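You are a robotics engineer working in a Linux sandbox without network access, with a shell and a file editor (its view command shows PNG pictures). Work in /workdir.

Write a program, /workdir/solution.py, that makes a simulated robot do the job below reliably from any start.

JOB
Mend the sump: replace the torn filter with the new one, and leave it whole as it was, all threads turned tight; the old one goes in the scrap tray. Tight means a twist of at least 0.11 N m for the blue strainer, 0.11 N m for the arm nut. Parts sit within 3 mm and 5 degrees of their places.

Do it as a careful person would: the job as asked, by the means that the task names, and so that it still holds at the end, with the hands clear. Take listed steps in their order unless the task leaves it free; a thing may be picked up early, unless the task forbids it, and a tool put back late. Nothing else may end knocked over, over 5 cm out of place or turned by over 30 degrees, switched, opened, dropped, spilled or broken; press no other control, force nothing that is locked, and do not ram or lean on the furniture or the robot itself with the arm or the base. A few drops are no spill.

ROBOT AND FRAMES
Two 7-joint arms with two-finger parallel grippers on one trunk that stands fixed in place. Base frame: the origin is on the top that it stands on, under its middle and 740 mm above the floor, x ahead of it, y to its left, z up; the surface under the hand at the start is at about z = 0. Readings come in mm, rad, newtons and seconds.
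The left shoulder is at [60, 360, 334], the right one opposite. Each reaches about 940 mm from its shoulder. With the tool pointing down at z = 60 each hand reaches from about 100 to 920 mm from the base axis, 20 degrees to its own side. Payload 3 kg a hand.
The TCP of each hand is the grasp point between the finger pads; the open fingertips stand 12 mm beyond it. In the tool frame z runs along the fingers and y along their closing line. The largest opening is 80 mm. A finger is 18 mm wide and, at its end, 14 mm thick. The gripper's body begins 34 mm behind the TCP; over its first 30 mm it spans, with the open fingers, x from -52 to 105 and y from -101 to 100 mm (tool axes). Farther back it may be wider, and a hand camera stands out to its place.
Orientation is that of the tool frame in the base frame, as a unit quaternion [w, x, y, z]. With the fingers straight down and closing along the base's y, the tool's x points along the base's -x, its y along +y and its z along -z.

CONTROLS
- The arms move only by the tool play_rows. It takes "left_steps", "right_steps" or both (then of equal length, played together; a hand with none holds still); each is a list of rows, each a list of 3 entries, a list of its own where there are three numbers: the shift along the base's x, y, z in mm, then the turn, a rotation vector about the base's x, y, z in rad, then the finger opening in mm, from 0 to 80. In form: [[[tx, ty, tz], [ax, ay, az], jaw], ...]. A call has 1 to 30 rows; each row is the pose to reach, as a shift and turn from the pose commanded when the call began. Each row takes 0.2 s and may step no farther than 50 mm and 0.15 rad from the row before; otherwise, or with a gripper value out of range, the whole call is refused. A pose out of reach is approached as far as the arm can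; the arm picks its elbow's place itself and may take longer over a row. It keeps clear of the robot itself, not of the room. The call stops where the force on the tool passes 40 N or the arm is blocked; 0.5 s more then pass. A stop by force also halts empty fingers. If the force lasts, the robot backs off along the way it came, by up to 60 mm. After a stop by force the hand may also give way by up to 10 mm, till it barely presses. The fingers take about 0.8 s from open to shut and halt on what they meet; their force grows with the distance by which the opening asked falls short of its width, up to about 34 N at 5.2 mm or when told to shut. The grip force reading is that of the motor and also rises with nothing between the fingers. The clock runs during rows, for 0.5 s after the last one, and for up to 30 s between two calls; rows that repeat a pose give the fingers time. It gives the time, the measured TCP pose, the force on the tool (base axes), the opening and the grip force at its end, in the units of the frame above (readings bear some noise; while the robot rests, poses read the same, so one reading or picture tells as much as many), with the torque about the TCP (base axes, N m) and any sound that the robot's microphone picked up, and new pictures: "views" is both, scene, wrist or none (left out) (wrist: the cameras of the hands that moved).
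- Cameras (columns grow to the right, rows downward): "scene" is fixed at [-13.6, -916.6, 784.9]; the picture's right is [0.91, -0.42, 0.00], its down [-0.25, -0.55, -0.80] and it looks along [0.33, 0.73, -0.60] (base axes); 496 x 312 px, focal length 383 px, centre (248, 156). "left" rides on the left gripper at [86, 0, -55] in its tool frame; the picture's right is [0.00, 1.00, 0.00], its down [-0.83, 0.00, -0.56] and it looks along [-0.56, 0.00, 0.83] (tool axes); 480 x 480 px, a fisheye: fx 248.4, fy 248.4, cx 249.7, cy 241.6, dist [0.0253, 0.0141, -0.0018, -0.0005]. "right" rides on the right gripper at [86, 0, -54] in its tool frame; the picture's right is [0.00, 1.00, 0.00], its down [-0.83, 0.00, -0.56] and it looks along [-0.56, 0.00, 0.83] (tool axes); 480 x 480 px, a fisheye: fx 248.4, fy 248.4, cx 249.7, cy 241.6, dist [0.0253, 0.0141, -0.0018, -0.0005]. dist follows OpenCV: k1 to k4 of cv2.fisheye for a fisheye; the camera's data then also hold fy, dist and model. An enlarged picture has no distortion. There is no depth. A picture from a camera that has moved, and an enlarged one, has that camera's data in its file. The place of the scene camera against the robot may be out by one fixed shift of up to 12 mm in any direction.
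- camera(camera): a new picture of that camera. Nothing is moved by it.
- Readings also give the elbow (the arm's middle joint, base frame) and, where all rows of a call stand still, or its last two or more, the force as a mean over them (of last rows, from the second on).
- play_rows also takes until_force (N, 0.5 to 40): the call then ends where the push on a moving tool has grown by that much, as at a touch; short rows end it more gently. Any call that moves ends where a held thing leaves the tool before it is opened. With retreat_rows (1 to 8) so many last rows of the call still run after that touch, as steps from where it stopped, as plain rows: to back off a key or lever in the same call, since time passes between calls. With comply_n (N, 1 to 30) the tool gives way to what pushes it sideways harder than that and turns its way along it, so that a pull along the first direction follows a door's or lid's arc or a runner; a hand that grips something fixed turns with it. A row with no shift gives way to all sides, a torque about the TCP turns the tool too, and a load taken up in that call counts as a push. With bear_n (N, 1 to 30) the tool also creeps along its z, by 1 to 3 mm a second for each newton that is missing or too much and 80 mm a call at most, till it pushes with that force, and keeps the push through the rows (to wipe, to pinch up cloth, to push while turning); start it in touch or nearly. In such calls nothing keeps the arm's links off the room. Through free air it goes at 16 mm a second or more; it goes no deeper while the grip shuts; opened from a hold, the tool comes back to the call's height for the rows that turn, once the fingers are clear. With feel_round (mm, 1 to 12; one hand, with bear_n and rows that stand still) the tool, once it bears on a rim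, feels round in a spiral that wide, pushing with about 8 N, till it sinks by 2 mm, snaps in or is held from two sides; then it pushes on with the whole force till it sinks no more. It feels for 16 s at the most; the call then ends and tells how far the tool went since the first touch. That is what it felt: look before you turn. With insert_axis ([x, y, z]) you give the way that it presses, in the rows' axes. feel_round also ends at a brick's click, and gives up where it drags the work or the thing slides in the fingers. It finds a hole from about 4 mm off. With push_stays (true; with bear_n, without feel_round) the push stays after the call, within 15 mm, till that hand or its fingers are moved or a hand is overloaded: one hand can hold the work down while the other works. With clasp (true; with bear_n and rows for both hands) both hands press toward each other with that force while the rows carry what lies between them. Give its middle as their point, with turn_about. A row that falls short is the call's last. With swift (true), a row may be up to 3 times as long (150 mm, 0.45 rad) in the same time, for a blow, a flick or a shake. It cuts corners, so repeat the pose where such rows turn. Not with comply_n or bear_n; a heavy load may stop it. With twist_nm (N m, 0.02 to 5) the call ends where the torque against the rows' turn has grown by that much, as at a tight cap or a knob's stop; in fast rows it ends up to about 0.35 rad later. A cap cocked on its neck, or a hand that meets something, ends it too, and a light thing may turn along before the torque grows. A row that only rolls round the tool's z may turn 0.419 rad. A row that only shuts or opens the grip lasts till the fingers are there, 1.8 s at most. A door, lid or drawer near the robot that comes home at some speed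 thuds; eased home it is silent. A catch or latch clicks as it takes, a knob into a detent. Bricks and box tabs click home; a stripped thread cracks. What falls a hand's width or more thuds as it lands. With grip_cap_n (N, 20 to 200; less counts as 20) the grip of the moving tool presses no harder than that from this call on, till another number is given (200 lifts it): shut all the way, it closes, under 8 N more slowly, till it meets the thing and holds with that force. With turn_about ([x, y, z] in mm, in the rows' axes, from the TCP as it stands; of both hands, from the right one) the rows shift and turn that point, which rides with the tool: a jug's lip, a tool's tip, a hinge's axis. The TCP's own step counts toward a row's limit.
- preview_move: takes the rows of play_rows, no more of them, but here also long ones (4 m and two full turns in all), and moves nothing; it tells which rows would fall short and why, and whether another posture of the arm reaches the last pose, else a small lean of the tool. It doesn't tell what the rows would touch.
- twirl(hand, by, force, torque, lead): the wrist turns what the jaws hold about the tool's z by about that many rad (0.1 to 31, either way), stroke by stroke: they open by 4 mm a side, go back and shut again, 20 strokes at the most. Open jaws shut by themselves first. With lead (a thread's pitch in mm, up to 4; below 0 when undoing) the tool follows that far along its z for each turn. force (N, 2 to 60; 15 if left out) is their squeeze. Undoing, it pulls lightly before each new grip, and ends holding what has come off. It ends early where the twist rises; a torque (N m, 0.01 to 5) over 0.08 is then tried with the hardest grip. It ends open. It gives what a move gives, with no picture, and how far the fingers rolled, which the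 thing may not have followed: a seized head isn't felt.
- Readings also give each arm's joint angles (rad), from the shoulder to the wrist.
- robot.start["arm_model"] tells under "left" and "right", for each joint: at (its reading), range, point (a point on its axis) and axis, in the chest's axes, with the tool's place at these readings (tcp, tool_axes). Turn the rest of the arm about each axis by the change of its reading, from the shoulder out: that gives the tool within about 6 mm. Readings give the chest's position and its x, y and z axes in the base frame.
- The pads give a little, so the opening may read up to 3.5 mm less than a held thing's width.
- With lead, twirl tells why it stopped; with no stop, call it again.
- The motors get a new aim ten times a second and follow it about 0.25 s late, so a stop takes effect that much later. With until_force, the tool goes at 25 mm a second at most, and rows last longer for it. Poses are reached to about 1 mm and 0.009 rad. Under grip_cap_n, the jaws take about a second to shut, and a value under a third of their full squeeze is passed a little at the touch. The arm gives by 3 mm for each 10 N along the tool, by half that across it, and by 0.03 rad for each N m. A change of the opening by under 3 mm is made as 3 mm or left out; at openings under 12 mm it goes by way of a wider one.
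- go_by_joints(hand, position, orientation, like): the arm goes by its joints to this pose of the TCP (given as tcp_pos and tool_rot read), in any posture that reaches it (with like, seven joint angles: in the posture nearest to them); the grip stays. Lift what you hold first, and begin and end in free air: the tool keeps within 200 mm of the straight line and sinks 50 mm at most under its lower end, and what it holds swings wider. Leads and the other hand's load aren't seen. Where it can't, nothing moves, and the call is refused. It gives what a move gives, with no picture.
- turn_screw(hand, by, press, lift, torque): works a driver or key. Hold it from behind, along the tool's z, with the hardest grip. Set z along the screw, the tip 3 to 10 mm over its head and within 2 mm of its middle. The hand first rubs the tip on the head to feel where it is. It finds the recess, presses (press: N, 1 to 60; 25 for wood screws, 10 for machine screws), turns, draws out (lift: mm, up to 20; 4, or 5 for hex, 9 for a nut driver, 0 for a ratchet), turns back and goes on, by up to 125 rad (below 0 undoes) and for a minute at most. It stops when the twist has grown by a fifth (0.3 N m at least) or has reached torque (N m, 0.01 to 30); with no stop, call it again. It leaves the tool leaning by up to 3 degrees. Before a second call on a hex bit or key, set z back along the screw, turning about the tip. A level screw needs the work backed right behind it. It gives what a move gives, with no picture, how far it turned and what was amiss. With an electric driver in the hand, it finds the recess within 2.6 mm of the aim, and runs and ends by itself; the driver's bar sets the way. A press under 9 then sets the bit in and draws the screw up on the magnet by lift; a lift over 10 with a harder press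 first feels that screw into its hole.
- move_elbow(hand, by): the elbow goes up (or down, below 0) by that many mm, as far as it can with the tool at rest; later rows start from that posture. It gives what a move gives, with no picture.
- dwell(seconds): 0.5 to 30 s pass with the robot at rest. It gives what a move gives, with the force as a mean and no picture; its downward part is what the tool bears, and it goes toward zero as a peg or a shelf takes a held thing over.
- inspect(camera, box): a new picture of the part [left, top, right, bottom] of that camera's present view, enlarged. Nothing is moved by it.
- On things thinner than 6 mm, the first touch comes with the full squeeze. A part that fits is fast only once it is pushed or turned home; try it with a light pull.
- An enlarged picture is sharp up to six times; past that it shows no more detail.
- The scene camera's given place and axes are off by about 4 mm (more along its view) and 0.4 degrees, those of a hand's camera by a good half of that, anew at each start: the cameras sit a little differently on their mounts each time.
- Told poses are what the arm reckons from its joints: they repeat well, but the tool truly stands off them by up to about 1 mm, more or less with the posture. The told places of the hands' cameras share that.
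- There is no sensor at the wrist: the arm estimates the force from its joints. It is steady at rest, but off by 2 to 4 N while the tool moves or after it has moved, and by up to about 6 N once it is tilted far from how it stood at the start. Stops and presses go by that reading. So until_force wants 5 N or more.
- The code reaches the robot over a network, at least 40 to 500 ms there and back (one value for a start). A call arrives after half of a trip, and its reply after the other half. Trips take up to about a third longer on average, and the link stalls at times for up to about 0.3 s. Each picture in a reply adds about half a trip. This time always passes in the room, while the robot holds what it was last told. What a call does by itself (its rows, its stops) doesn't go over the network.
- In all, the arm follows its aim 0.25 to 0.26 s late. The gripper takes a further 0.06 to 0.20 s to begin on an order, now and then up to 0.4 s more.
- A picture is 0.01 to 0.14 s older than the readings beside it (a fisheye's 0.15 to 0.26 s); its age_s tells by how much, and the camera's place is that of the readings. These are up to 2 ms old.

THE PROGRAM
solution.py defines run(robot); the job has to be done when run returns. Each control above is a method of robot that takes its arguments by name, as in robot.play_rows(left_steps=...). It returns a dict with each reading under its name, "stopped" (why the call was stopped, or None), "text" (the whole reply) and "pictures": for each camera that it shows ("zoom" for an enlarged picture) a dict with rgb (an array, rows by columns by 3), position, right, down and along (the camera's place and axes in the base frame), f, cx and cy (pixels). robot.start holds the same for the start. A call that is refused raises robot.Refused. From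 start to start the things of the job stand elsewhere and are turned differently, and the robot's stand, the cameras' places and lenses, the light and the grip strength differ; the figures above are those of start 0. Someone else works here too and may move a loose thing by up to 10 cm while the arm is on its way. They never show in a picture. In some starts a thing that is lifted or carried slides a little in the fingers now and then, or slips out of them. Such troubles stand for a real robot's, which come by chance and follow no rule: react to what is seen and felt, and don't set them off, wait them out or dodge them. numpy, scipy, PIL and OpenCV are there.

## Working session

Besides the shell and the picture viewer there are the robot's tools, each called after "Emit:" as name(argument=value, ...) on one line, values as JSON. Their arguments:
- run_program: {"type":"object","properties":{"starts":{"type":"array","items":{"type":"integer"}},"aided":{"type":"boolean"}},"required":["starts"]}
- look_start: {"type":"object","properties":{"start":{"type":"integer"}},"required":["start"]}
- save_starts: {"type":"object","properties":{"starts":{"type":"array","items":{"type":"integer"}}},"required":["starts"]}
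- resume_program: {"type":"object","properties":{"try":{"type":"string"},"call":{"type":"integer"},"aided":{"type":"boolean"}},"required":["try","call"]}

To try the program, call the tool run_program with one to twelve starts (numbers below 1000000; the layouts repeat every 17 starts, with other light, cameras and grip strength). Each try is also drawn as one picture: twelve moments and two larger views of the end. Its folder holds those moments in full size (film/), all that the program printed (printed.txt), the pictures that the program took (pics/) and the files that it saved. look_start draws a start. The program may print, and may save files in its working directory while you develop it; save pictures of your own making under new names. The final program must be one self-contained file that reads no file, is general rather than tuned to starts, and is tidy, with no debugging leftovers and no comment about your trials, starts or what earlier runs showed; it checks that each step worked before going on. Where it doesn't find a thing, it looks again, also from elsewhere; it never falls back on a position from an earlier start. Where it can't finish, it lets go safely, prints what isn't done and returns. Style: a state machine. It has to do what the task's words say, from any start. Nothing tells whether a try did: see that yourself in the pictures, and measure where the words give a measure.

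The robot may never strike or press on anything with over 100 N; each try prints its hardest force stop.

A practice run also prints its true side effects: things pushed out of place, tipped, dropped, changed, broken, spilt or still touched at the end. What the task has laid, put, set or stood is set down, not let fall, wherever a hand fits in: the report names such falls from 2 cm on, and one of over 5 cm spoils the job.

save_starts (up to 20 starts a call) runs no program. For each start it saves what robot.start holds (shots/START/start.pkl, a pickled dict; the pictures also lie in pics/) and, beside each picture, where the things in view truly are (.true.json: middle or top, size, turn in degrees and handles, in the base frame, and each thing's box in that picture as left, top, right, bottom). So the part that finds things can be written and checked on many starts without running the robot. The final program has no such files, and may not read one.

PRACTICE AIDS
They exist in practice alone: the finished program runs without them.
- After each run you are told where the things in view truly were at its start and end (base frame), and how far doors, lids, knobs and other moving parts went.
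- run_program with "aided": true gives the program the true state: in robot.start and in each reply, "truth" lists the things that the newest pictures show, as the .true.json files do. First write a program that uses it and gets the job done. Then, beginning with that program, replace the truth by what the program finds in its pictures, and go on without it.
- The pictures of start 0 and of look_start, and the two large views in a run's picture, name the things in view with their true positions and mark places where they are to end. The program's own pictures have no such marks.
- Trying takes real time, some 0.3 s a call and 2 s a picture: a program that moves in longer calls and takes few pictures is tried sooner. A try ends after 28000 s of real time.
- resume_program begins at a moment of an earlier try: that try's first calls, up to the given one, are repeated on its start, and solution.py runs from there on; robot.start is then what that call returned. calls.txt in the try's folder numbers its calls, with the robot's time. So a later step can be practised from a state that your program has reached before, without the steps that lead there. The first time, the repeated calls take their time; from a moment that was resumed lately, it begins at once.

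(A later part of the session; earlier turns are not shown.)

```bash
cd /workdir && cat src/d_arm.py src/e_bench.py
```

```text
# ---------------------------------------------------------------------------------------------
# Moving
# ---------------------------------------------------------------------------------------------

class Trouble(Exception):
    """A step didn't work out; it may be tried again."""


class NoWay(Trouble):
    """A hand can't get to where it is wanted; it hasn't moved."""


HAND_BODY = cloud([block(-28, 28, -101, 101, -100, -34), block(-52, -28, -18, 18, -74, -36),
                   block(66, 106, -18, 18, -76, -35), cylinder(50, -250, -100)], 12)
WRIST_BODY = cloud([cylinder(52, -55, 100)], 26)     # its z points to the side where it bulges


@lru_cache
def hand_points(opening):
    """Points of the hand in the tool's frame, for clearance tests."""
    return np.r_[HAND_BODY, cloud(finger_solids(opening), 10)]


class Arm:
    """One arm: its readings, the pose it was last told, and what it holds."""

    def __init__(self, robot, side, rest_bearing):
        self.robot, self.side, self.rest_bearing = robot, side, rest_bearing
        self.mirror = 1 if side == "left" else -1
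        self.shoulder = np.add(robot.start["arm_model"][side]["point"][0],
                               robot.start["chest position"])
        self.note(robot.start)
        self.aim, self.jaw = self.tool, 80.0
        self.resting = False                    # out of the other arm's way
        self.mount = np.eye(4)                  # the camera's true place against the told one
        self.white = white_of(robot.start["pictures"][side])
        self.sump = None                        # the sump's pose as this arm measures it
        self.held, self.grip = None, None

    def note(self, reply):
        w, x, y, z = reply[f"{self.side}_tool_rot"]
        self.tool = pose(reply[f"{self.side}_tcp_pos"], Rotation.from_quat([x, y, z, w]).as_rotvec())
        self.opening = reply[f"{self.side}_opening"]
        self.joints = reply[f"{self.side}_joint angles"]
        self.twist = reply[f"{self.side}_wrist_torque"][2]

    # -- what is easy for it

    def bearing(self, point):
        """The point's direction from the shoulder in degrees, and its level distance."""
        x, y = point[:2] - self.shoulder[:2]
        return math.degrees(math.atan2(y, x)), math.hypot(x, y)

    def at_bearing(self, degrees, distance, z):
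        angle = math.radians(degrees)
        return np.array([self.shoulder[0] + distance * math.cos(angle),
                         self.shoulder[1] + distance * math.sin(angle), z])

    def aloft(self, bearing, distance=420):
        """A tool pose high over everything."""
        return tool_pose(self.at_bearing(bearing, distance, 450), bearing)

    def easy_yaw(self, point):
        """The tool's yaw there at which the last joint is in the middle of its range."""
        return self.bearing(point)[0] - 45 * self.mirror

    def roll(self, tool):
        return wrapped(yaw_of(tool) - self.easy_yaw(tool[:3, 3]))

    def wrist(self, tool):
        """The pose of the wrist's housing, which lies off the tool's axis toward the shoulder."""
        along = tool[:3, 2]
        flange = tool[:3, 3] - 207 * along
        outward = (flange - self.shoulder) * [1, 1, 0]
        outward = outward - (outward @ along) * along
        outward /= np.linalg.norm(outward)
        inner = self.mirror * np.cross(along, outward)
        return np.r_[np.c_[along, outward, inner, flange - 88 * outward], [[0, 0, 0, 1]]]

    def occupied(self, tool, points):
        """These points of the tool's frame and those of the wrist, in the base frame."""
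        return np.r_[apply(tool, points), apply(self.wrist(tool), WRIST_BODY)]

    def strain(self, tool):
        """Zero for an easy pose; one where a joint comes to its end or the other arm is met."""
        flange = tool[:3, 3] - 207 * tool[:3, 2] - self.shoulder
        stretch = np.linalg.norm(self.wrist(tool)[:3, 3] - self.shoulder)
        across = -2 * self.shoulder[:2] * [0, 1]
        passing = np.clip(across @ flange[:2] / (flange[:2] @ flange[:2]), 0, 1) * flange[:2] - across
        roll, lean = abs(self.roll(tool)), 180 - lean_of(tool)
        return max((265 - stretch) / 85, (stretch - 630) / 75, (roll - 95) / 60,
                   (260 - np.linalg.norm(passing)) / 75, 0.0) + roll / 2000 + lean / 500

    def is_twisted(self):
        """Whether the elbow has drifted far to one side."""
        return abs(self.joints[2]) > 0.9

    def in_reach(self, poses):
        """Whether the robot itself finds that it can go through these poses."""
        rows = self.rows_for(poses)[::-math.ceil(len(poses) / 30)][::-1]
        return "every row is in reach" in self.robot.preview_move(**{f"{self.side}_steps": rows})["text"]

    # -- rows

    def rows_for(self, poses):
        rows, before = [], np.zeros(3)
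        for there in poses:
            turn = turn_of(there @ inverse(self.aim))
            if np.linalg.norm(turn - before) > math.pi:
                turn = turn * (1 - math.tau / np.linalg.norm(turn))
            rows.append([(there[:3, 3] - self.aim[:3, 3]).tolist(), turn.tolist(), float(self.jaw)])
            before = turn
        return rows

    def play(self, poses, **options):
        """Go through these poses, one a row. Returns why the arm stopped early, or None."""
        while poses:
            now, poses = poses[:30], poses[30:]
            reply = self.robot.play_rows(**{f"{self.side}_steps": self.rows_for(now)}, **options)
            self.note(reply)
            stopped = reply["stopped"] or ("out of reach" if "out of reach" in reply["text"] else None)
            self.aim = self.tool if stopped else now[-1]
            if self.held and (self.is_empty() or "left the tool" in (stopped or "")):
                self.after_slip()
            if stopped:
                return stopped
        return None

    def is_empty(self):
        return self.opening < 0.65 * self.grip.width

    def after_slip(self):
        """Let the thing that slipped come to rest; it is lost unless the fingers have caught it."""
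        thing = self.held
        self.note(self.robot.dwell(seconds=2))
        if self.is_empty():
            thing.lose(self.carried(), fell=True)
            self.held = None
        raise Trouble(f"the {thing.name} slipped in the {self.side} hand")

    def between(self, start, end, share, round_base):
        """A pose on the way; the wrist turns the way that its last joint allows."""
        first, last = self.bearing(start[:3, 3]), self.bearing(end[:3, 3])
        swing = self.roll(end) - self.roll(start) + last[0] - first[0]
        point = start[:3, 3] + share * (end[:3, 3] - start[:3, 3])
        if round_base:
            point = self.at_bearing(*np.add(first, share * np.subtract(last, first)), point[2])
        rest = turn_of(flat(0, 0, 0, -swing) @ end @ inverse(start))
        there = flat(0, 0, 0, share * swing) @ pose(turn=share * rest) @ start
        there[:3, 3] = point
        return there

    def path(self, start, end, step=42.0, round_base=False):
        """The rows from start to end, with a gentle beginning and ending."""
        marks = [self.between(start, end, k / 8, round_base) for k in range(9)]
        count = math.ceil(8 * max(max(np.linalg.norm(b[:3, 3] - a[:3, 3]) / step,
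                                      angle_between(a, b) / 8) for a, b in zip(marks, marks[1:])))
        lengths = np.r_[0.5, np.ones(count - 1), 0.5] if count > 1 else np.ones(1)
        return [self.between(start, end, share, round_base)
                for share in np.cumsum(lengths) / lengths.sum()]

    # -- moves

    def follow(self, poses):
        """Move through free air, and come to rest."""
        stopped = self.play(poses + poses[-1:])
        if stopped:
            raise Trouble(f"the {self.side} arm stopped on its way: {stopped}")

    def move(self, target, step=42.0):
        self.follow(self.path(self.aim, target, step))

    def swing(self, bearing):
        """Go from one pose aloft to another by the joints, and end with the elbow up."""
        target = self.aloft(bearing)
        x, y, z, w = Rotation.from_matrix(target[:3, :3]).as_quat().tolist()
        posture = [-self.mirror * math.radians(bearing), -0.5, 0.0, 2.2, 0.0, 1.4, 0.0]
        reply = self.robot.go_by_joints(hand=self.side, position=target[:3, 3].tolist(),
                                        orientation=[w, x, y, z], like=posture)
        self.note(reply)
        self.aim = self.tool if reply["stopped"] else target
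        if reply["stopped"]:
            raise Trouble(f"the {self.side} arm stopped on its way: {reply['stopped']}")

    def settle(self, target):
        """Go to a pose close by, and take out what is left of the level error and the lean."""
        if not np.allclose(self.aim, target, atol=1e-3):
            self.move(target, 20)
        for _ in range(2):
            shift = (target[:3, 3] - self.tool[:3, 3]) * [1, 1, 0]
            turn = turn_of(target @ inverse(self.tool))
            if np.linalg.norm(shift) < 0.65 and np.linalg.norm(turn) < 0.008:
                break
            corrected = pose(turn=0.7 * turn) @ self.aim
            corrected[:3, 3] = self.aim[:3, 3] + 0.6 * shift
            self.follow([corrected])
            self.aim = target

    def feel(self, height, force=7.0, slow=16):
        """Go up or down to this height, the last of it slowly, but stop at a touch. Returns whether it touched."""
        start, way = self.aim, height - self.aim[2, 3]
        left = np.r_[np.arange(0, min(abs(way) + 0.01, slow), 2), np.arange(slow, abs(way), 5)]
        stopped = self.play([lifted(start, way - math.copysign(rest, way)) for rest in left[::-1]],
                            until_force=force)
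        if stopped:
            self.aim = lifted(start, self.tool[2, 3] - start[2, 3])
        return stopped is not None

    def spin(self, degrees):
        """Roll the tool briskly about its own axis, anticlockwise from above."""
        start, count = self.aim, math.ceil(abs(degrees) / 22)
        stopped = self.play([start @ flat(0, 0, 0, -degrees * (k + 1) / count) for k in range(count)])
        if stopped:
            raise Trouble(f"the {self.side} wrist stopped turning: {stopped}")

    def screw(self, degrees, axis, pitch, step=8.4, **options):
        """Follow a thread about an upright axis, by step degrees a row. Returns the degrees turned."""
        start, count = self.aim, math.ceil(abs(degrees) / step)

        def turned(angle):
            return about(axis, flat(0, 0, pitch * angle / 360, angle)) @ start

        if self.play([turned(degrees * (k + 1) / count) for k in range(count)], **options):
            measured = degrees / 2 + wrapped(yaw_of(self.tool) - yaw_of(start) - degrees / 2)
            degrees = float(np.clip(measured, *sorted((0, degrees))))
            self.aim = turned(degrees)
        return degrees

    # -- fingers and camera

    def open(self, opening):
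        self.held, self.jaw = None, min(opening, 80)
        self.play([self.aim])

    def shut_on(self, thing, grip):
        self.jaw = 0
        self.play([self.aim] * 2)
        if not grip.width - 4 < self.opening < (77 if grip.askew else grip.width + 5):
            raise Trouble(f"the fingers didn't get hold of the {thing.name}")
        self.held, self.grip = thing, grip

    def carried(self):
        """The held thing's pose."""
        return self.tool @ self.grip.pose

    def load(self):
        """(shape, pose) of what is held."""
        return [(self.held.shape, self.carried())] if self.held else []

    def body(self):
        """Points of the hand, and of what it holds, in the tool's frame."""
        hand = hand_points(round(max(self.opening, self.jaw)))
        return np.r_[hand, apply(self.grip.pose, self.held.cloud)] if self.held else hand

    def photograph(self):
        picture = self.robot.camera(camera=self.side)["pictures"][self.side]
        return View(picture, self)


# ---------------------------------------------------------------------------------------------
# The bench: what stands where, where there is room, and how to get there
# ---------------------------------------------------------------------------------------------

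CELL = 2.5
GRID = np.stack(np.meshgrid(np.arange(-150, 900, CELL), np.arange(-950, 950, CELL), indexing="ij"), -1)
UNKNOWN_HEIGHT = 285.0      # taken for all that is neither bare table nor a thing of the job
SLOPES = (None, 4.0, 1.6)   # at which that is taken to rise, as the leaflet does, where a hand must get near it
LOOSE_HEIGHT = 58.0         # a loose thing may have been moved to anywhere
CLEARANCE = 15.0
CEILING = 520.0
MIDDLE = np.array([400.0, 0.0, 0.0])


def cells(points):
    index = np.round((points[..., :2] - GRID[0, 0]) / CELL).astype(int)
    return tuple(np.clip(index[..., k], 0, GRID.shape[k] - 1) for k in (0, 1))


def widened(image, margin):
    size = 2 * round(margin / CELL) + 1
    return cv2.dilate(image.astype(np.float32), cv2.getStructuringElement(cv2.MORPH_ELLIPSE, (size, size)))


def disc(centre, radius):
    return np.linalg.norm(GRID - centre[:2], axis=-1) < radius


def relief(placed):
    """How high these (shape, pose) pairs stand on each cell."""
    heights = np.zeros(GRID.shape[:2], np.float32)
    solids = [apply(where, solid.corners) for shape, where in placed for solid in shape.solids]
    for corners in sorted(solids, key=lambda corners: corners[:, 2].max()):
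        outline = cv2.convexHull(np.c_[cells(corners)[::-1]].astype(np.int32))
        cv2.fillConvexPoly(heights, outline, corners[:, 2].max())
    return heights


@dataclass
class Stance:
    """An arm's way of holding a thing at some place, and how awkward it is."""
    arm: Arm
    grip: Grip
    tool: np.ndarray = None
    cost: float = math.inf


class Bench:
    def __init__(self, things, arms):
        self.things = things
        self.bare = np.zeros(GRID.shape[:2], bool)
        columns = [np.zeros(2)] + [arm.shoulder[:2] for arm in arms]
        self.off_robot = np.min([np.linalg.norm(GRID - centre, axis=-1) for centre in columns], axis=0) - 88
        self.wall = 0.0         # the x at which the table ends
        self.barred = []        # (arm, tool pose) that the robot has found out of its reach
        self.slope, self.corner = None, None    # one of SLOPES, and the point round which it holds

    def placed(self, *without):
        """(shape, pose) of all other things whose place is known."""
        return [(thing.shape, thing.pose) for thing in self.things.values()
                if thing.pose is not None and thing not in without]

    def in_sump(self):
        return [thing for thing in self.things.values() if thing.seated or thing.name == "sump"]

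    def loose(self):
        return [thing for thing in self.things.values()
                if thing.pose is not None and thing not in self.in_sump()]

    def note_table(self, view):
        """Mark the table that this view shows to be bare."""
        green = cv2.erode(view.colours["green"] * view.usable, np.ones((3, 3)))
        pixels = view.project(np.dstack([GRID, np.zeros(GRID.shape[:2])]))
        self.bare |= (view.read(green, pixels) > 0.99) & disc(view.eye, 2.2 * view.eye[2])
        self.wall = GRID[self.bare.sum(1) > 20, 0, 0].max(initial=0.0)

    def is_table(self, point, radius):
        return self.bare[disc(point, radius)].any()

    def heights(self, *without, margin=4):
        """How high things stand on each cell, with a margin round them."""
        known = widened(relief(self.placed()), 20) > 0
        self.bare |= known
        unknown = cv2.morphologyEx((~self.bare).astype(np.float32), cv2.MORPH_OPEN, np.ones((9, 9)))
        tall = widened(unknown, 15) * ~known * UNKNOWN_HEIGHT
        if self.slope:
            rising = self.slope * CELL * ndimage.distance_transform_edt(unknown)
            tall = np.where(disc(self.corner, 170), np.minimum(tall, rising), tall)
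        return np.maximum(tall, widened(relief(self.placed(*without)), margin))

    def lies_free(self, thing):
        """Whether the thing's place is known, and clear of the other things."""
        if thing.pose is None:
            return False
        inward = thing.middle - thing.cloud
        core = apply(thing.pose, thing.cloud + 5 * inward / (1 + np.linalg.norm(inward, axis=1, keepdims=True)))
        return (core[:, 2] - relief(self.placed(thing))[cells(core)]).min() > -2

    def leeway(self, points):
        """How much nearer these points may come to the robot's columns and to the wall."""
        return min(self.off_robot[cells(points)].min(), self.wall - 5 - points[:, 0].max())

    def headroom(self, points, heights, least_leeway=0.0):
        """How far the nearest of these points is above what stands under it."""
        return (points[:, 2] - heights[cells(points)]).min() if self.leeway(points) >= least_leeway else -math.inf

    def is_barred(self, arm, tool):
        return any(arm is who and gap(tool, there) < 40 and angle_between(tool, there) < 17
                   for who, there in self.barred)

    def stance(self, arm, thing, grip, where, heights, in_sump=False):
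        """The arm's easiest tool pose that holds the thing at where with this grip."""
        tool, yaws = where @ inverse(grip.pose), [0]
        if in_sump and not grip.for_sump:
            return Stance(arm, grip)
        if in_sump and thing.seat_yaws:
            yaws = thing.seat_yaws[:1]
        elif thing.spins(where):
            yaws = arm.easy_yaw(where[:3, 3]) - yaw_of(tool) + np.arange(-120, 121, 15)
        tools = [about(where[:3, 3], flat(0, 0, 0, yaw)) @ tool for yaw in yaws]
        costs = [max(arm.strain(tool), arm.strain(lifted(tool, 100))) for tool in tools]
        hand = hand_points(grip.opening)
        for k in np.argsort(costs):
            if (costs[k] < 1.1 and self.headroom(arm.occupied(tools[k], hand), heights) > 1
                    and not self.is_barred(arm, tools[k])):
                return Stance(arm, grip, tools[k], costs[k])
        return Stance(arm, grip)

    def spot(self, thing, rest, stances, near, kept_free=()):
        """A free place on the table for the thing to rest so, at which all these arms can hold it."""
        heights = widened(self.heights(thing), 12)
        taken = (heights > 0) | (self.off_robot < 40)
        for centre in kept_free:
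            taken |= disc(centre, 45)
        room = ndimage.distance_transform_edt(~taken) * CELL
        points = GRID[::8, ::8][room[::8, ::8] > 25]
        points = points[[all(180 < s.arm.bearing(point)[1] < 800 for s in stances) for point in points]]
        cramped = np.maximum(130 - self.off_robot[cells(points)], 0)
        distant = np.linalg.norm(points - near[:2], axis=1)
        options = []
        for yaw in (0,) if thing.spins(rest) else range(0, 360, 15):
            footprint = apply(flat(0, 0, 0, yaw) @ rest, thing.cloud)[:, :2]
            margins = room[cells(points[:, None] + footprint)].min(1)
            costs = distant / 2500 + cramped / 300 + np.maximum(48 - margins, 0) / 100
            options += [(cost, *point, yaw) for cost, point, margin in zip(costs, points, margins)
                        if margin > 12]
        best, best_cost = None, 1.3
        for cost, x, y, yaw in sorted(options):
            if cost >= best_cost - 0.1:
                break
            where = flat(x, y, 0, yaw) @ rest
            cost += sum(self.stance(s.arm, thing, s.grip, where, heights).cost for s in stances)
            if cost < best_cost:
                best, best_cost = where, cost
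        if best is None:
            raise Trouble(f"there is no room for the {thing.name}")
        return best

    def routes(self, arm, target):
        """Ways over all things to target, or to as little above it as is clear; the best first."""
        heights, body = np.maximum(self.heights(margin=14), LOOSE_HEIGHT), arm.body()
        least_leeway = min(self.leeway(arm.occupied(arm.aim, body)) - 3, 0)

        def clear_height(tool):
            return tool[2, 3] + CLEARANCE - self.headroom(arm.occupied(tool, body), heights, least_leeway)

        def inward(tool):
            way = (MIDDLE - tool[:3, 3]) * [1, 1, 0]
            return pose(way * min(1, 130 / (np.linalg.norm(way) + 1e-6))) @ tool

        def raised(tool, level):
            return lifted(tool, max(level - tool[2, 3], 0))

        def legs(stops, step, round_base):
            """Rows through the stops, with a halt at each, so that no corner is cut."""
            return [tool for a, b in zip(stops, stops[1:]) if not np.allclose(a, b, atol=1e-3)
                    for tool in arm.path(a, b, step, round_base) + [b]]

        start, routes = arm.aim, []
        end = raised(target, min(clear_height(target), CEILING))
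        for stops in ([start, end], [start, inward(end), end], [start, inward(start), end],
                      [start, inward(start), inward(end), end]):
            for round_base in (False, True):
                needs = [(clear_height(tool), tool[2, 3]) for tool in legs(stops, 14, round_base)]
                level = max([clear for clear, z in needs if clear > z + 1], default=0.0)
                if level < CEILING:
                    way = legs([start, *(raised(stop, level) for stop in stops), end], 42, round_base)
                    routes.append((len(way) + 60 * max(map(arm.strain, way + [end])), way or [end]))
        return [way for _, way in sorted(routes, key=lambda route: route[0])]
```

```bash
cd /workdir && cat src/f_scout.py
```

```text
# ---------------------------------------------------------------------------------------------
# Getting about and finding things
# ---------------------------------------------------------------------------------------------

def quality_needed(distance):
    """How well a fit must do to be taken for a thing, this far from where the thing is expected."""
    return 0.9 if distance < 6 else 1.28 if distance < 130 else 1.42


def perches(views, thing, others, near, tries=360, count=30):
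    """Poses round near, however askew, in which the thing lies on the others and looks as the views do."""
    fields, heights = [edge_field(view, others) for view in views], relief(others)
    steps = np.arange(-132, 133, 6.0)
    places = np.stack(np.meshgrid(near[0] + steps, near[1] + steps), -1).reshape(-1, 2)
    random, found = np.random.default_rng(), []
    for k in range(tries):
        askew = flat(0, 0, 0, random.uniform(0, 360)) @ pose(turn=random.normal(0, 0.3, 3))
        turned = thing.resting(askew @ thing.rests[k % len(thing.rests)])
        body = apply(turned, random.permutation(thing.cloud)[:100])
        levels = (heights[cells(places[:, None] + body[:, :2])] - body[:, 2]).max(1)
        shifts = np.concatenate([np.c_[places, np.maximum(levels - sunk, 0)] for sunk in (2, 16)])
        scores = sum(edge_scores(view, field, thing.shape, turned, shifts) for view, field in zip(views, fields))
        found.append((scores.max(), pose(shifts[np.argmax(scores)]) @ turned))
    return [where for _, where in sorted(found, key=lambda entry: -entry[0])[:count]]


def find_askew(views, thing, others, near, guesses):
    """The pose in which the thing, any way up, explains most in the views, and the share of its edges that show."""
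    def fit(start):
        where, share, _ = fit_edges(views, thing.shape, start, others, ANY_WAY, reaches=FROM_AFAR[3:])
        count = sum(len(shown_edges(view, thing.shape, where, others)[0]) for view in views)
        return (share - 0.4) * math.sqrt(count), where, share

    fits = sorted(map(fit, guesses + perches(views, thing, others, near)), key=lambda entry: -entry[0])[:4]
    fits += [fit(where @ flip) for _, where, _ in fits for flip in thing.flips()]
    _, where, share = max(fits, key=lambda entry: entry[0])
    return where @ thing.flips()[1] if thing.reversible and lean_of(where) > 90 else where, share


class Scout:
    def __init__(self, robot):
        self.robot = robot
        self.things = make_things()
        self.sump, self.tray = self.things["sump"], self.things["scrap tray"]
        self.arms = [Arm(robot, "right", -115), Arm(robot, "left", 30)]
        self.bench = Bench(self.things, self.arms)

    # -- getting about

    def go(self, arm, target, then=None):
        """Take the tool to target or to just above it, from where it must be able to go on to then."""
        for way in self.bench.routes(arm, target)[:4]:
            if arm.in_reach(way + ([] if then is None else arm.path(way[-1], then))):
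                arm.follow(way)
                return
        self.bench.barred.append((arm, target if then is None else then))
        raise NoWay(f"there is no clear way for the {arm.side} hand")

    def straighten(self, arm):
        """Bring the hand aloft in front of its shoulder, with the elbow up."""
        if not arm.resting:
            self.go(arm, arm.aloft(0))
        if arm.is_twisted():
            self.bench.barred = [entry for entry in self.bench.barred if entry[0] is not arm]
        if arm.resting or arm.is_twisted():
            arm.resting = False
            arm.swing(0)

    def retire(self, arm):
        if not arm.resting:
            self.straighten(arm)
            arm.swing(arm.rest_bearing)
            arm.resting = True

    def travel(self, arm, target, then=None):
        """Like go, with the other arm out of the way."""
        for other in self.arms:
            if other is not arm:
                self.retire(other)
        if arm.resting or (arm.is_twisted() and not arm.held and gap(arm.aim, target) > 60):
            self.straighten(arm)
        self.go(arm, target, then)

    def visit(self, arm, tool):
        """Take the empty hand to a viewpoint. Returns whether there is a way to it."""
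        if self.bench.is_barred(arm, tool):
            return False
        try:
            self.travel(arm, tool)
        except NoWay:
            return False
        return True

    def viewpoint(self, arm, point, roll, z):
        """A tool pose over the point, or as near to it as is easy for the arm."""
        bearing, distance = arm.bearing(point)
        point = arm.at_bearing(bearing, np.clip(distance, 350, 660), z)
        return tool_pose(point, arm.easy_yaw(point) + roll * arm.mirror)

    def lookouts(self, arm):
        """High poses from which the hand's camera overlooks the table."""
        places = ((0, 360, 0), (-50, 430, -90), (-25, 520, -180), (35, 420, 35), (-65, 520, -65))
        return [tool_pose(arm.at_bearing(arm.mirror * bearing, distance, 380), arm.mirror * yaw)
                for bearing, distance, yaw in places]

    def handiest(self, point):
        """The arm that looks at this point most easily; one that is out already goes first."""
        def cost(arm):
            tool = self.viewpoint(arm, point, 0, 230)
            return arm.strain(tool) + np.linalg.norm(tool[:2, 3] - point[:2]) / 100 + 0.5 * arm.resting

        return min(self.arms, key=cost)

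    # -- the sump

    def sump_with_parts(self, *without):
        parts = [thing for thing in self.bench.in_sump() if thing not in (self.sump, *without)]
        return joined([(self.sump.shape, np.eye(4))] + [(part.shape, part.in_sump()) for part in parts])

    def note_sump(self, where):
        self.sump.pose = where
        for thing in self.things.values():
            if thing.seated:
                thing.pose = where @ thing.in_sump()

    def fit_sump(self, views, start, load=(), **options):
        """Fit the sump with the parts that are fast in it; the spray arm is free to turn."""
        spray_arm = self.things["spray arm"]
        fixed = [thing for thing in self.bench.in_sump() if thing is not spray_arm]
        others = self.bench.placed(*fixed) + list(load)
        return fit_edges(views, self.sump_with_parts(spray_arm), start, others, **options)

    def measure_sump(self, arm):
        """Look at the sump from all round, to learn its pose and how this arm's camera sits."""
        views, fits, guess = [], [], self.sump.pose
        for roll in (90, 30, -30, -90):
            self.travel(arm, self.viewpoint(arm, guess[:3, 3], roll, 230))
            views.append(arm.photograph())
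        for start in (guess, guess @ flat(0, 0, 0, 180)):
            self.note_sump(start)
            fits.append(self.fit_sump(views, start, mount=arm.mount, reaches=FROM_AFAR))
        where, share, mount = max(fits, key=lambda fit: fit[1])
        if share < 0.68:
            self.sump.pose = None
            raise Trouble("the sump doesn't look as it should")
        arm.sump, arm.mount = where, mount
        self.note_sump(where)
        for view in views:
            view.remount(mount)
            self.study(view, arm)

    # -- loose things

    def in_tray(self, where, thing):
        if self.tray.pose is None:
            return False
        x, y, _ = apply(inverse(self.tray.pose) @ where, thing.middle)
        return abs(x) < 60 and abs(y) < 50

    def locate(self, view, thing, near, span, load=(), any_way_up=False):
        """Search the table within span of near for the thing. Returns whether it was found."""
        before = thing.last if thing.pose is None else thing.pose
        search = Search([view], thing, self.bench.placed(thing) + list(load), self.tray.shape)
        rests = thing.rests if any_way_up or thing.fell else [thing.rest_near(before)]
        fits = [fit for rest in rests for fit in search.on_table(near, span, rest)]
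        if thing.pose is not None:
            fits += [search.judge(thing.pose), search.judge(thing.pose, reaches=FROM_AFAR)]
        found = []
        for quality, where in fits:
            distance = math.inf if before is None else gap(where, before)
            if thing.fell:
                distance = max(distance, 10)
            elif before is not None and abs(lean_of(where) - lean_of(before)) > 20:
                quality, distance = quality - 0.15, max(distance, 10)
            if quality > quality_needed(distance) and self.bench.is_table(where[:3, 3], thing.radius + 15):
                turned = 0 if before is None else angle_between(thing.motion(before, where), np.eye(4))
                found.append((quality - turned / 3600, where))
        if found:
            where = max(found, key=lambda fit: fit[0])[1]
            level = TRAY_FLOOR * (thing is not self.tray and self.in_tray(where, thing))
            thing.pose, thing.perched = lifted(where, level - thing.shape.bottom(where)), False
        return bool(found)

    def confirm(self, view, thing):
        """Whether the view shows the thing where it is thought to be. A perched one's pose is bettered."""
        where, share, _ = fit_edges([view], thing.shape, thing.pose, self.bench.placed(thing), NEARLY_THERE,
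                                    reaches=(6, 5, 4, 3, 2.5))
        if share < 0.5 or gap(where, thing.pose) > 5:
            return False
        if thing.perched:
            thing.pose = where
        return True

    def study(self, view, arm):
        """Note what the view shows of bare table, of missing things and of things that were moved."""
        self.bench.note_table(view)
        if self.sump.pose is None:
            whole = Thing("whole sump", self.sump_with_parts(), "any")
            if self.locate(view, whole, view.eye, 600):
                self.note_sump(whole.pose)
        for thing in list(self.things.values())[::-1]:
            if thing is self.sump or thing is arm.held or thing.seated:
                continue
            if thing.pose is not None:
                if is_gone(view, thing, view.hidden_by(self.bench.placed(thing) + arm.load())):
                    self.locate(view, thing, thing.pose[:3, 3], 130, arm.load())
            elif thing.last is None or not self.locate(view, thing, thing.last[:3, 3], 250, arm.load()):
                self.locate(view, thing, view.eye, 600, arm.load())

    def look(self, arm):
        view = arm.photograph()
        self.study(view, arm)
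        return view

    def is_located(self, thing):
        return self.bench.lies_free(thing) if thing.fell else thing.pose is not None

    def examine(self, thing, near, least_share=0.68):
        """Look round near from up to three sides. Returns whether it is then known how the thing lies."""
        arm, views = self.handiest(near[:3, 3]), []
        for roll in (0, 90, -90):
            if not self.is_located(thing) and self.visit(arm, self.viewpoint(arm, near[:3, 3], roll, 250)):
                views.append(self.look(arm))
        if self.is_located(thing) or not (thing.fell and views):
            return self.is_located(thing)
        seat = self.sump.pose @ lifted(thing.seat, thing.thread)
        guesses = [seat] if thing.pose is None else [seat, thing.pose]
        where, share = find_askew(views, thing, self.bench.placed(thing), near[:3, 3], guesses)
        if share < least_share:
            thing.pose = None
            return False
        off = thing.motion(seat, where)
        x, y, z = apply(where, thing.middle) - apply(seat, thing.middle)
        thing.seated = math.hypot(x, y) < 3 and -thing.thread - 5 < z < 5 and angle_between(off, np.eye(4)) < 6
        thing.pose, thing.perched, thing.undone = where, not thing.seated, np.clip(thing.thread + z, 0, thing.thread)
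        self.note_sump(self.sump.pose)
        return True

    def find(self, thing):
        """Look for the thing where it was last, then from high over the table, then on other things."""
        if thing.last is not None and self.examine(thing, thing.last):
            return
        for arm in self.arms:
            for lookout in self.lookouts(arm):
                if self.visit(arm, lookout):
                    self.look(arm)
                if thing.pose is not None and self.examine(thing, thing.pose):
                    return
        hosts = [other.pose for other in self.things.values() if other.pose is not None and other.radius > 70]
        if not (thing.fell and any(self.examine(thing, near, 0.56) for near in [thing.last] + hosts[::-1])):
            raise Trouble(f"the {thing.name} is nowhere to be seen")

    def sight(self, arm, thing):
        """Find a loose thing anew from close by; it may have been moved."""
        view = self.look(arm)
        if thing.perched:
            found = self.confirm(view, thing)
        else:
            found = (self.locate(view, thing, thing.pose[:3, 3], 160, arm.load(), any_way_up=True)
                     and self.is_located(thing))
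        if not found:
            thing.lose(thing.pose, fell=thing is not self.tray)
            raise Trouble(f"the {thing.name} isn't where it was")
        thing.fell = False
```

```bash
cd /workdir && cat src/g_fitter.py src/h_job.py
```

```text
# ---------------------------------------------------------------------------------------------
# Taking, screwing and putting
# ---------------------------------------------------------------------------------------------

HAND_OVER = 0.45            # what setting a thing down for a better stance costs
MEETING_POINT = (340, 0, 450)   # where the hands pass a thing in the air
STOP_TWIST = 0.35           # N m; ends a stroke of the wrist
TIGHT = 0.11 + 0.07         # N m; what the job asks for, and a margin for the reading's noise
PROBES = [(radius * math.cos(angle), radius * math.sin(angle))      # offsets tried at a seat's rim
          for radius, count in ((0, 2), (1.6, 6), (3.2, 8))
          for angle in np.linspace(0, math.tau, count, endpoint=False)]


def most_upright(thing, grip):
    """The thing as upright as it can be set on the table from this grip."""
    tilts = np.arange(-55, 36)
    ups = -np.c_[np.sin(np.radians(tilts)), np.zeros(len(tilts)), np.cos(np.radians(tilts))]
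    clear = ((hand_points(grip.opening) @ ups.T).min(0)
             > (apply(grip.pose, thing.shape.corners) @ ups.T).min(0) + 1.2)
    uprightness = ups @ grip.pose[:3, 2]
    tilt = tilts[np.argmax((uprightness if thing.round and not thing.reversible else abs(uprightness)) + 10 * clear)]
    return thing.resting(tool_pose((0, 0, 0), 0, tilt) @ grip.pose)


class Fitter(Scout):
    def __init__(self, robot):
        super().__init__(robot)
        self.kept_free = []     # a place for handing things over

    # -- taking

    def doubt(self, thing):
        """Have the thing looked for anew, unless it is known to be in the sump."""
        if thing.fell or not thing.seated:
            thing.lose(thing.pose, fell=True)

    def stances(self, thing, where, grips, in_sump):
        """For each arm and each of the grips, the best stance at where."""
        heights = self.bench.heights(thing, *(self.bench.in_sump() if in_sump else ()))
        return [self.bench.stance(arm, thing, grip, where, heights, in_sump)
                for arm in self.arms for grip in grips]

    def plan(self, thing, goal, in_sump):
        """The stance in which to take the thing, and the one for its goal if it must change hands."""
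        grips = thing.grips_now()
        self.bench.slope, self.bench.corner = None, thing.pose[:3, 3]
        gives = None if goal is None else self.stances(thing, goal, grips, in_sump)
        for self.bench.slope in SLOPES:
            takes = self.stances(thing, thing.pose, grips, thing.seated)
            if any(take.tool is not None for take in takes):
                break
        for take in takes:
            take.cost += 0.3 * (not take.grip.for_sump) + thing.tipped(most_upright(thing, take.grip)) / 50
        gives = gives or takes
        take, give = min(zip(takes, gives), key=lambda pair: pair[0].cost + pair[1].cost)
        best_take, best_give = (min(options, key=lambda s: s.cost) for options in (takes, gives))
        if best_take.tool is None:
            self.doubt(thing)
        if best_take.tool is None or best_give.tool is None:
            self.bench.barred.clear()
            raise Trouble(f"no hand can get at the {thing.name} or its place")
        if take.cost + give.cost > best_take.cost + best_give.cost + HAND_OVER:
            return best_take, best_give
        return take, None

    def approach(self, thing, goal, in_sump):
        """Bring an open hand over the thing. Returns the plan for it."""
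        for _ in range(4):
            take, give = self.plan(thing, goal, in_sump)
            arm, planned = take.arm, thing.pose
            arm.jaw = take.grip.opening
            if thing.seated:
                take.tool = arm.sump @ inverse(self.sump.pose) @ take.tool
                self.travel(arm, lifted(take.tool, 45), take.tool)
                return take, give
            for height in (110, 40):
                self.travel(arm, lifted(take.tool, height), take.tool)
                self.sight(arm, thing)
                tool = thing.motion(planned, thing.pose) @ take.tool
                if gap(tool, take.tool) > 12 or angle_between(tool, take.tool) > 10:
                    break
            else:
                take.tool = tool
                return take, give
        raise Trouble(f"the {thing.name} doesn't stay where it was seen")

    def grasp(self, thing, take):
        """Come down round the thing and shut the fingers on it."""
        arm, z = take.arm, take.tool[2, 3]
        arm.settle(lifted(take.tool, min(thing.shape.top(thing.pose) + 21, arm.aim[2, 3]) - z))
        if arm.feel(z) and arm.tool[2, 3] > z + 2.5:
            raise Trouble(f"the fingers met something on their way down to the {thing.name}")
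        arm.shut_on(thing, take.grip)
        if take.grip.askew:
            view, turns = arm.photograph(), range(-60, 61, 15)
            starts = [about(arm.tool[:3, 3], flat(0, 0, 0, turn)) @ thing.pose for turn in turns]
            where = max((fit_edges([view], thing.shape, start) for start in starts), key=lambda fit: fit[1])[0]
            arm.grip = replace(arm.grip, pose=inverse(arm.tool) @ where)
        elif not thing.seated:
            where, share = seen_in_hand(arm.photograph(), arm)
            if share < 0.35 or gap(where, arm.carried()) > 8:
                raise Trouble(f"the {thing.name} isn't between the fingers as it should be")

    def lift_out(self, arm):
        """Draw the held thing straight up, clear of what it stood in."""
        thing, z = arm.held, arm.aim[2, 3]
        rise = 12.0
        if thing.seated or thing.perched:
            rise = np.clip(self.sump.shape.top(self.sump.pose) + 8 - thing.pose[2, 3], 12, thing.entry + 40)
        if arm.feel(z + rise, force=20):
            arm.feel(z)
            raise Trouble(f"the {thing.name} doesn't come free")
        thing.lose(thing.pose)
        self.bench.slope = None

    def fetch(self, thing, goal=None, in_sump=False):
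        """Get the thing into a hand that can take it to goal; returns that arm."""
        for _ in range(3):
            take, give = self.approach(thing, goal, in_sump)
            arm = take.arm
            try:
                self.grasp(thing, take)
            except Trouble:
                arm.held = None
                self.doubt(thing)
                raise
            if thing.seated and thing.pitch:
                self.unscrew(arm)
            self.lift_out(arm)
            if give is None:
                return arm
            self.set_down(arm, self.bench.spot(thing, thing.rests[0], [take, give], arm.aim[:3, 3]))
        raise Trouble(f"the {thing.name} can't be handed over")

    # -- holding

    def check_grip(self, arm):
        """See how the held thing sits in the fingers; it may have slid. Returns the view."""
        view, thing, before = self.look(arm), arm.held, arm.carried()
        where, share = seen_in_hand(view, arm)
        shift, turned = apply(where, thing.middle) - apply(before, thing.middle), angle_between(where, before)
        if share > 0.4:
            arm.grip = replace(arm.grip, pose=inverse(arm.tool) @ (where if turned > 3 else pose(shift) @ before))
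            if turned > 7 or np.linalg.norm(shift) > 8:
                raise Trouble(f"the {thing.name} has slid in the fingers")
        return view

    def withdraw(self, arm):
        """Open the fingers and draw them up clear of what they held."""
        if arm.opening > 3:
            arm.open(max(arm.jaw, arm.opening + 14))
        if arm.feel(arm.aim[2, 3] + 32, force=12):
            raise Trouble(f"the {arm.side} hand caught on something")

    # -- threads

    def stroke_yaws(self, arm, thing):
        """The tool's yaws between which it can turn the thing in the sump."""
        if thing.seat_yaws:
            return [yaw_of(arm.sump) + yaw for yaw in thing.seat_yaws]
        easy = arm.easy_yaw(apply(arm.sump, thing.seat[:3, 3]))
        return easy - 90, easy + 90

    def stroke_to(self, arm, thing, end):
        """The turn in degrees from the tool's yaw to the first (0) or last (1) yaw of a stroke."""
        yaws = self.stroke_yaws(arm, thing)
        return yaws[end] - np.mean(yaws) - wrapped(yaw_of(arm.aim) - np.mean(yaws))

    def new_grip(self, arm, thing, end):
        """Let go of a threaded part, turn to one end of the stroke and take it again."""
        grip = thing.grips[0]
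        self.note_sump(self.sump.pose)
        arm.open(grip.width + 12)
        arm.spin(self.stroke_to(arm, thing, end))
        arm.move(tool_pose((arm.sump @ thing.in_sump() @ inverse(grip.pose))[:3, 3], yaw_of(arm.aim)))
        arm.shut_on(thing, grip)

    def on_thread(self, arm):
        """Whether the held part withstands a light pull."""
        start = arm.aim
        if not arm.feel(start[2, 3] + 8, force=9):
            return False
        arm.move(start)
        return True

    def unscrew(self, arm):
        """Turn the held part back stroke by stroke, till it comes free."""
        thing = arm.held
        thing.fitted = False
        for _ in range(8 + 3 * round(thing.thread / thing.pitch)):
            stroke = self.stroke_to(arm, thing, 1)
            arm.spin(stroke)
            thing.undone = min(thing.undone + thing.pitch * stroke / 360, thing.thread)
            if not self.on_thread(arm):
                return
            self.new_grip(arm, thing, 0)
        raise Trouble(f"the {thing.name} doesn't come off its thread")

    def tighten(self, arm, thing, axis):
        """Turn the part on slowly, till the grip slips on it, and let go. Returns the twist that it bore.

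        No torque stop is used here: the wrist swings back after one, and may undo the part again.
        """
        self.new_grip(arm, thing, 1)
        arm.screw(-20, axis, 0, step=2.5)
        holding = arm.twist
        arm.open(thing.grips[0].width + 12)
        return holding - arm.twist

    def screw_in(self, arm):
        """Turn the held part down its thread stroke by stroke, till it proves tight twice running."""
        thing = arm.held
        axis = apply(arm.sump, thing.seat[:3, 3])
        for _ in range(10 + 3 * round(thing.thread / thing.pitch)):
            turned = arm.screw(self.stroke_to(arm, thing, 0), axis, thing.pitch, twist_nm=STOP_TWIST)
            if not thing.seated and not self.on_thread(arm):
                thing.fell = True
                raise Trouble(f"the {thing.name} didn't take its thread")
            thing.seated, thing.undone = True, max(thing.undone + thing.pitch * turned / 360, 0.0)
            if thing.undone < thing.pitch / 4 and all(self.tighten(arm, thing, axis) > TIGHT for _ in range(2)):
                thing.undone = 0.0
                return
            self.new_grip(arm, thing, 1)
        raise Trouble(f"the {thing.name} doesn't turn tight")

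    # -- putting

    def set_down(self, arm, where):
        """Set the held thing on the table or in the tray, and see how it has come to rest."""
        thing, level = arm.held, arm.held.shape.bottom(where)
        tool = self.bench.stance(arm, thing, arm.grip, where, self.bench.heights()).tool
        if tool is None:
            raise Trouble(f"the {arm.side} hand can't get the {thing.name} to its place")
        self.travel(arm, tool, tool)
        self.check_grip(arm)
        z = arm.tool[2, 3] + level - thing.shape.bottom(arm.carried())
        if self.bench.headroom(apply(lifted(tool, z - tool[2, 3]), arm.body()), self.bench.heights()) < -5:
            raise Trouble(f"the place for the {thing.name} is no longer free")
        if not arm.feel(z - 20, slow=30) or arm.tool[2, 3] > z + 10:
            self.bench.bare[disc(where[:3, 3], 40)] = False
            raise Trouble(f"the {thing.name} didn't come to stand")
        self.note_rest(thing, arm.carried(), level)
        arm.open(arm.opening + 13)
        room = apply(arm.tool, arm.body())[:, 2].min() - level
        arm.feel(arm.aim[2, 3] - np.clip(room, 1, 4), force=5)      # strips off what clings to a pad
        self.withdraw(arm)
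        self.travel(arm, lifted(tool, 60))
        self.sight(arm, thing)

    def note_rest(self, thing, where, level):
        """The thing is let go at where; it will settle upright unless it leans far."""
        thing.fell = lean_of(where) > 10
        x, y, _ = apply(where, thing.middle)
        thing.pose = where if thing.fell else flat(x, y, level, yaw_of(where))

    def put_aside(self, arm):
        """Set the held thing on a free spot, as upright as the grip allows."""
        rest = most_upright(arm.held, arm.grip)
        near = arm.aim[:3, 3] if arm.held.tipped(rest) < 14 else MIDDLE
        self.set_down(arm, self.bench.spot(arm.held, rest, [Stance(arm, arm.grip)], near, self.kept_free))

    def pass_over(self, giver, taker):
        """Pass the held thing to the other hand, which takes it from the far side; both end aloft."""
        thing = giver.held
        self.travel(giver, giver.aloft(0, 350))
        self.check_grip(giver)
        giver.move(tool_pose(MEETING_POINT, -90 * giver.mirror, 90))
        self.straighten(taker)
        facing = tool_pose(MEETING_POINT, -90 * taker.mirror, 90)

        def awkwardness(grip):
            tool = giver.carried() @ inverse(grip.pose)
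            return angle_between(tool, facing) + abs(abs(tool[2, 3] - giver.tool[2, 3]) - 110) / 10

        grip = min(thing.grips, key=awkwardness)
        taker.jaw, back = grip.opening, pose((0, 0, -70))
        taker.move(giver.carried() @ inverse(grip.pose) @ back)
        where, share, _ = fit_edges([taker.photograph()], thing.shape, giver.carried(), (), NEARLY_THERE,
                                    reaches=FROM_AFAR)
        tool = (where if share > 0.5 else giver.carried()) @ inverse(grip.pose)
        try:
            if taker.play(taker.path(taker.aim, tool, 5), until_force=7):
                raise Trouble(f"the fingers met something on their way to the {thing.name}")
            taker.shut_on(thing, grip)
        except Trouble:
            taker.open(grip.opening)
            taker.move(tool @ back, 20)
            raise
        giver.open(giver.grip.opening)
        giver.move(giver.aim @ back, 20)
        for arm in (giver, taker):
            arm.move(arm.aloft(0, 350))

    def line_up(self, arm, place):
        """The tool pose that puts the held part at this place in the sump, by one picture of both."""
        view = self.check_grip(arm)
        sump, share, _ = self.fit_sump([view], arm.sump, arm.load(), freedom=NEARLY_LEVEL, reaches=(4, 3, 2.5))
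        error = (apply(sump, place[:3, 3] + [0, 0, arm.held.entry]) - apply(arm.sump, place[:3, 3])) * [1, 1, 0]
        if share < 0.4 or np.linalg.norm(error) > 4:
            error = np.zeros(3)
        return pose(error) @ arm.sump @ place @ inverse(arm.grip.pose)

    def insert(self, arm):
        """Lower the held part into its seat, or on to the start of its thread."""
        thing = arm.held
        yaw = thing.seat_yaws[0] if thing.seat_yaws else 0
        if thing.pitch:
            yaw = self.stroke_yaws(arm, thing)[1] - yaw_of(arm.sump)
        place, entry = lifted(thing.seat @ flat(0, 0, 0, yaw), thing.thread), thing.entry - thing.thread
        tool = arm.sump @ place @ inverse(arm.grip.pose)
        self.travel(arm, tool, tool)
        for x, y in PROBES:
            if x == y == 0:
                tool = self.line_up(arm, place)
            z = tool[2, 3]
            if arm.aim[2, 3] > z + entry + 12:
                arm.move(lifted(tool, arm.aim[2, 3] - z))
                if arm.feel(z + entry + 5):
                    break
            arm.settle(pose((x, y, entry + 5)) @ tool)
            if arm.feel(z - 7) and abs(arm.tool[2, 3] - z) < 3:
                thing.undone = thing.thread
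                return
            if arm.feel(z + entry + 5, force=15):
                break
        raise Trouble(f"the {thing.name} doesn't go into its seat")


# ---------------------------------------------------------------------------------------------
# The job
# ---------------------------------------------------------------------------------------------

class State(Enum):
    SURVEY = "look the bench over"
    FIND = "find the {}"
    TAKE_OFF = "take the {} off the sump"
    SET_RIGHT = "set the {} upright on the table"
    TURN_OVER = "turn the {} over"
    SCRAP = "put the {} in the scrap tray"
    PUT_IN = "put the {} in its place"
    CHECK = "check the work"
    RECOVER = "free the hands"
    DONE = "rest"


ORDER = ("torn filter", "filter", "steel screen", "blue strainer", "spray arm", "arm nut")
MOST_VISITS = {State.FIND: 6, State.CHECK: 4, State.RECOVER: 60}    # to one state with one thing
USUAL_VISITS = 15


class Job(Fitter):
    def __init__(self, robot):
        super().__init__(robot)
        self.parts = [self.things[name] for name in ORDER]
        self.checked = False

    def next_state(self):
        """What is to be done next, as things stand, and with which thing."""
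        if not self.kept_free:
            return State.SURVEY, None
        for thing in (self.tray, *self.parts):
            if thing.pose is None:
                return State.FIND, thing
        torn, *_, spray_arm, nut = self.parts
        torn.fitted = self.in_tray(torn.pose, torn) and not torn.perched
        to_do = [part for part in self.parts if not part.fitted]
        if not to_do:
            return State.DONE if self.checked else State.CHECK, None
        self.checked, due = False, to_do[0]
        scrap = due is torn
        covering = [part for part in self.parts[self.parts.index(due) + 1:] if part.seated]
        perched = [part for part in self.parts if part.perched]
        if perched:
            overhead = [spray_arm] if spray_arm.seated and not nut.seated else []
            due = max(perched + overhead, key=lambda part: apply(part.pose, part.middle)[2])
            if due.seated:
                return State.TAKE_OFF, due
        elif covering and (due.seated or not scrap):
            return State.TAKE_OFF, covering[-1]
        if not (due.round or due.is_upright()):
            return State.TURN_OVER, due
        if due.perched or not due.is_upright():
            return State.SET_RIGHT, due
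        return State.SCRAP if scrap else State.PUT_IN, due

    def survey(self, _):
        if not self.bench.bare.any():
            for arm in self.arms:
                self.study(View(self.robot.start["pictures"][arm.side], arm), arm)
        for arm, lookout in zip(self.arms, (0, 1)):
            if arm.sump is None:
                self.travel(arm, self.lookouts(arm)[lookout])
                self.look(arm)
                if self.sump.pose is None:
                    self.find(self.sump)
                self.measure_sump(arm)
        for thing in (self.tray, self.things["filter"]):
            if thing.pose is None:
                self.find(thing)
        both = [Stance(arm, thing.grips[0]) for arm in self.arms]
        self.kept_free = [self.bench.spot(thing, thing.rests[0], both, self.sump.pose[:3, 3])[:3, 3]]

    def clear_away(self, thing):
        self.put_aside(self.fetch(thing))

    def turn_over(self, thing):
        giver = self.fetch(thing)
        taker, = (arm for arm in self.arms if arm is not giver)
        self.pass_over(giver, taker)
        self.put_aside(taker)

    def scrap(self, thing):
        arm = self.fetch(thing, lifted(self.tray.pose, TRAY_FLOOR))
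        for _ in range(3):
            where = lifted(self.tray.pose, TRAY_FLOOR)
            tool = self.bench.stance(arm, thing, arm.grip, where, self.bench.heights()).tool
            if tool is None:
                break
            self.travel(arm, lifted(tool, 110), tool)
            self.sight(arm, self.tray)
            if gap(self.tray.pose, where) < 15:
                self.set_down(arm, lifted(self.tray.pose, TRAY_FLOOR))
                return
        raise Trouble(f"the {arm.side} hand doesn't get to the scrap tray")

    def put_in(self, thing):
        arm = self.fetch(thing, self.sump.pose @ thing.seat, in_sump=True)
        self.insert(arm)
        if thing.pitch:
            self.screw_in(arm)
        thing.seated, thing.fell = True, False
        self.note_sump(self.sump.pose)
        self.withdraw(arm)
        self.travel(arm, lifted(arm.aim, 30))
        if not self.confirm(self.look(arm), thing):
            thing.lose(thing.pose, fell=True)
            raise Trouble(f"the {thing.name} hasn't stayed in its seat")
        thing.fitted = True

    def check(self, _):
        """See that the torn filter lies in the tray and the outer parts sit, and clear the hands away."""
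        arm, torn = self.handiest(self.tray.pose[:3, 3]), self.parts[0]
        self.travel(arm, self.viewpoint(arm, self.tray.pose[:3, 3], 0, 200))
        self.sight(arm, self.tray)
        self.sight(arm, torn)
        arm, views = self.handiest(self.sump.pose[:3, 3]), []
        for roll in (60, -60):
            self.travel(arm, self.viewpoint(arm, self.sump.pose[:3, 3], roll, 230))
            views.append(self.look(arm))
        for part in self.parts[2:]:
            part.fitted = any(self.confirm(view, part) for view in views)
        for arm in sorted(self.arms, key=lambda arm: arm.resting):
            self.straighten(arm)
        self.checked = True

    def recover(self, _):
        """Let go of what stands on something, set down what is carried, and lift the hands clear."""
        self.bench.slope = None
        for arm in self.arms:
            carried, low = arm.held if arm.held and arm.held.pose is None else None, arm.aim[2, 3] < 200
            if carried and not (low and arm.feel(arm.aim[2, 3] + 25, force=20)):
                self.put_aside(arm)
            elif low:
                if carried:
                    carried.lose(arm.carried(), fell=True)
                self.withdraw(arm)

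    def work(self, state, thing):
        """Do the work of this state. Returns the next state and its thing."""
        steps = {State.SURVEY: self.survey, State.FIND: self.find, State.TAKE_OFF: self.clear_away,
                 State.SET_RIGHT: self.clear_away, State.TURN_OVER: self.turn_over, State.SCRAP: self.scrap,
                 State.PUT_IN: self.put_in, State.CHECK: self.check, State.RECOVER: self.recover}
        try:
            steps[state](thing)
        except (Trouble, self.robot.Refused) as trouble:
            print(f"Trouble: {trouble}.")
            return State.RECOVER, None
        return self.next_state()

    def give_up(self, state, thing):
        print(f"Giving up: can't {state.value.format(thing and thing.name)}.")
        for arm in self.arms:
            try:
                if arm.held and arm.held.pose is None:
                    arm.feel(0)
                if arm.held:
                    self.withdraw(arm)
                self.retire(arm)
            except (Trouble, self.robot.Refused) as trouble:
                print(f"Trouble: {trouble}.")
        print("Not in place:", ", ".join(part.name for part in self.parts if not part.fitted) or "nothing")


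def run(robot):
    job, visits = Job(robot), Counter()
    state, thing = job.next_state()
    while state is not State.DONE:
        visits[state, thing] += 1
        if visits[state, thing] > MOST_VISITS.get(state, USUAL_VISITS):
            job.give_up(state, thing)
            return
        state, thing = job.work(state, thing)
    print("The sump is mended.")
```

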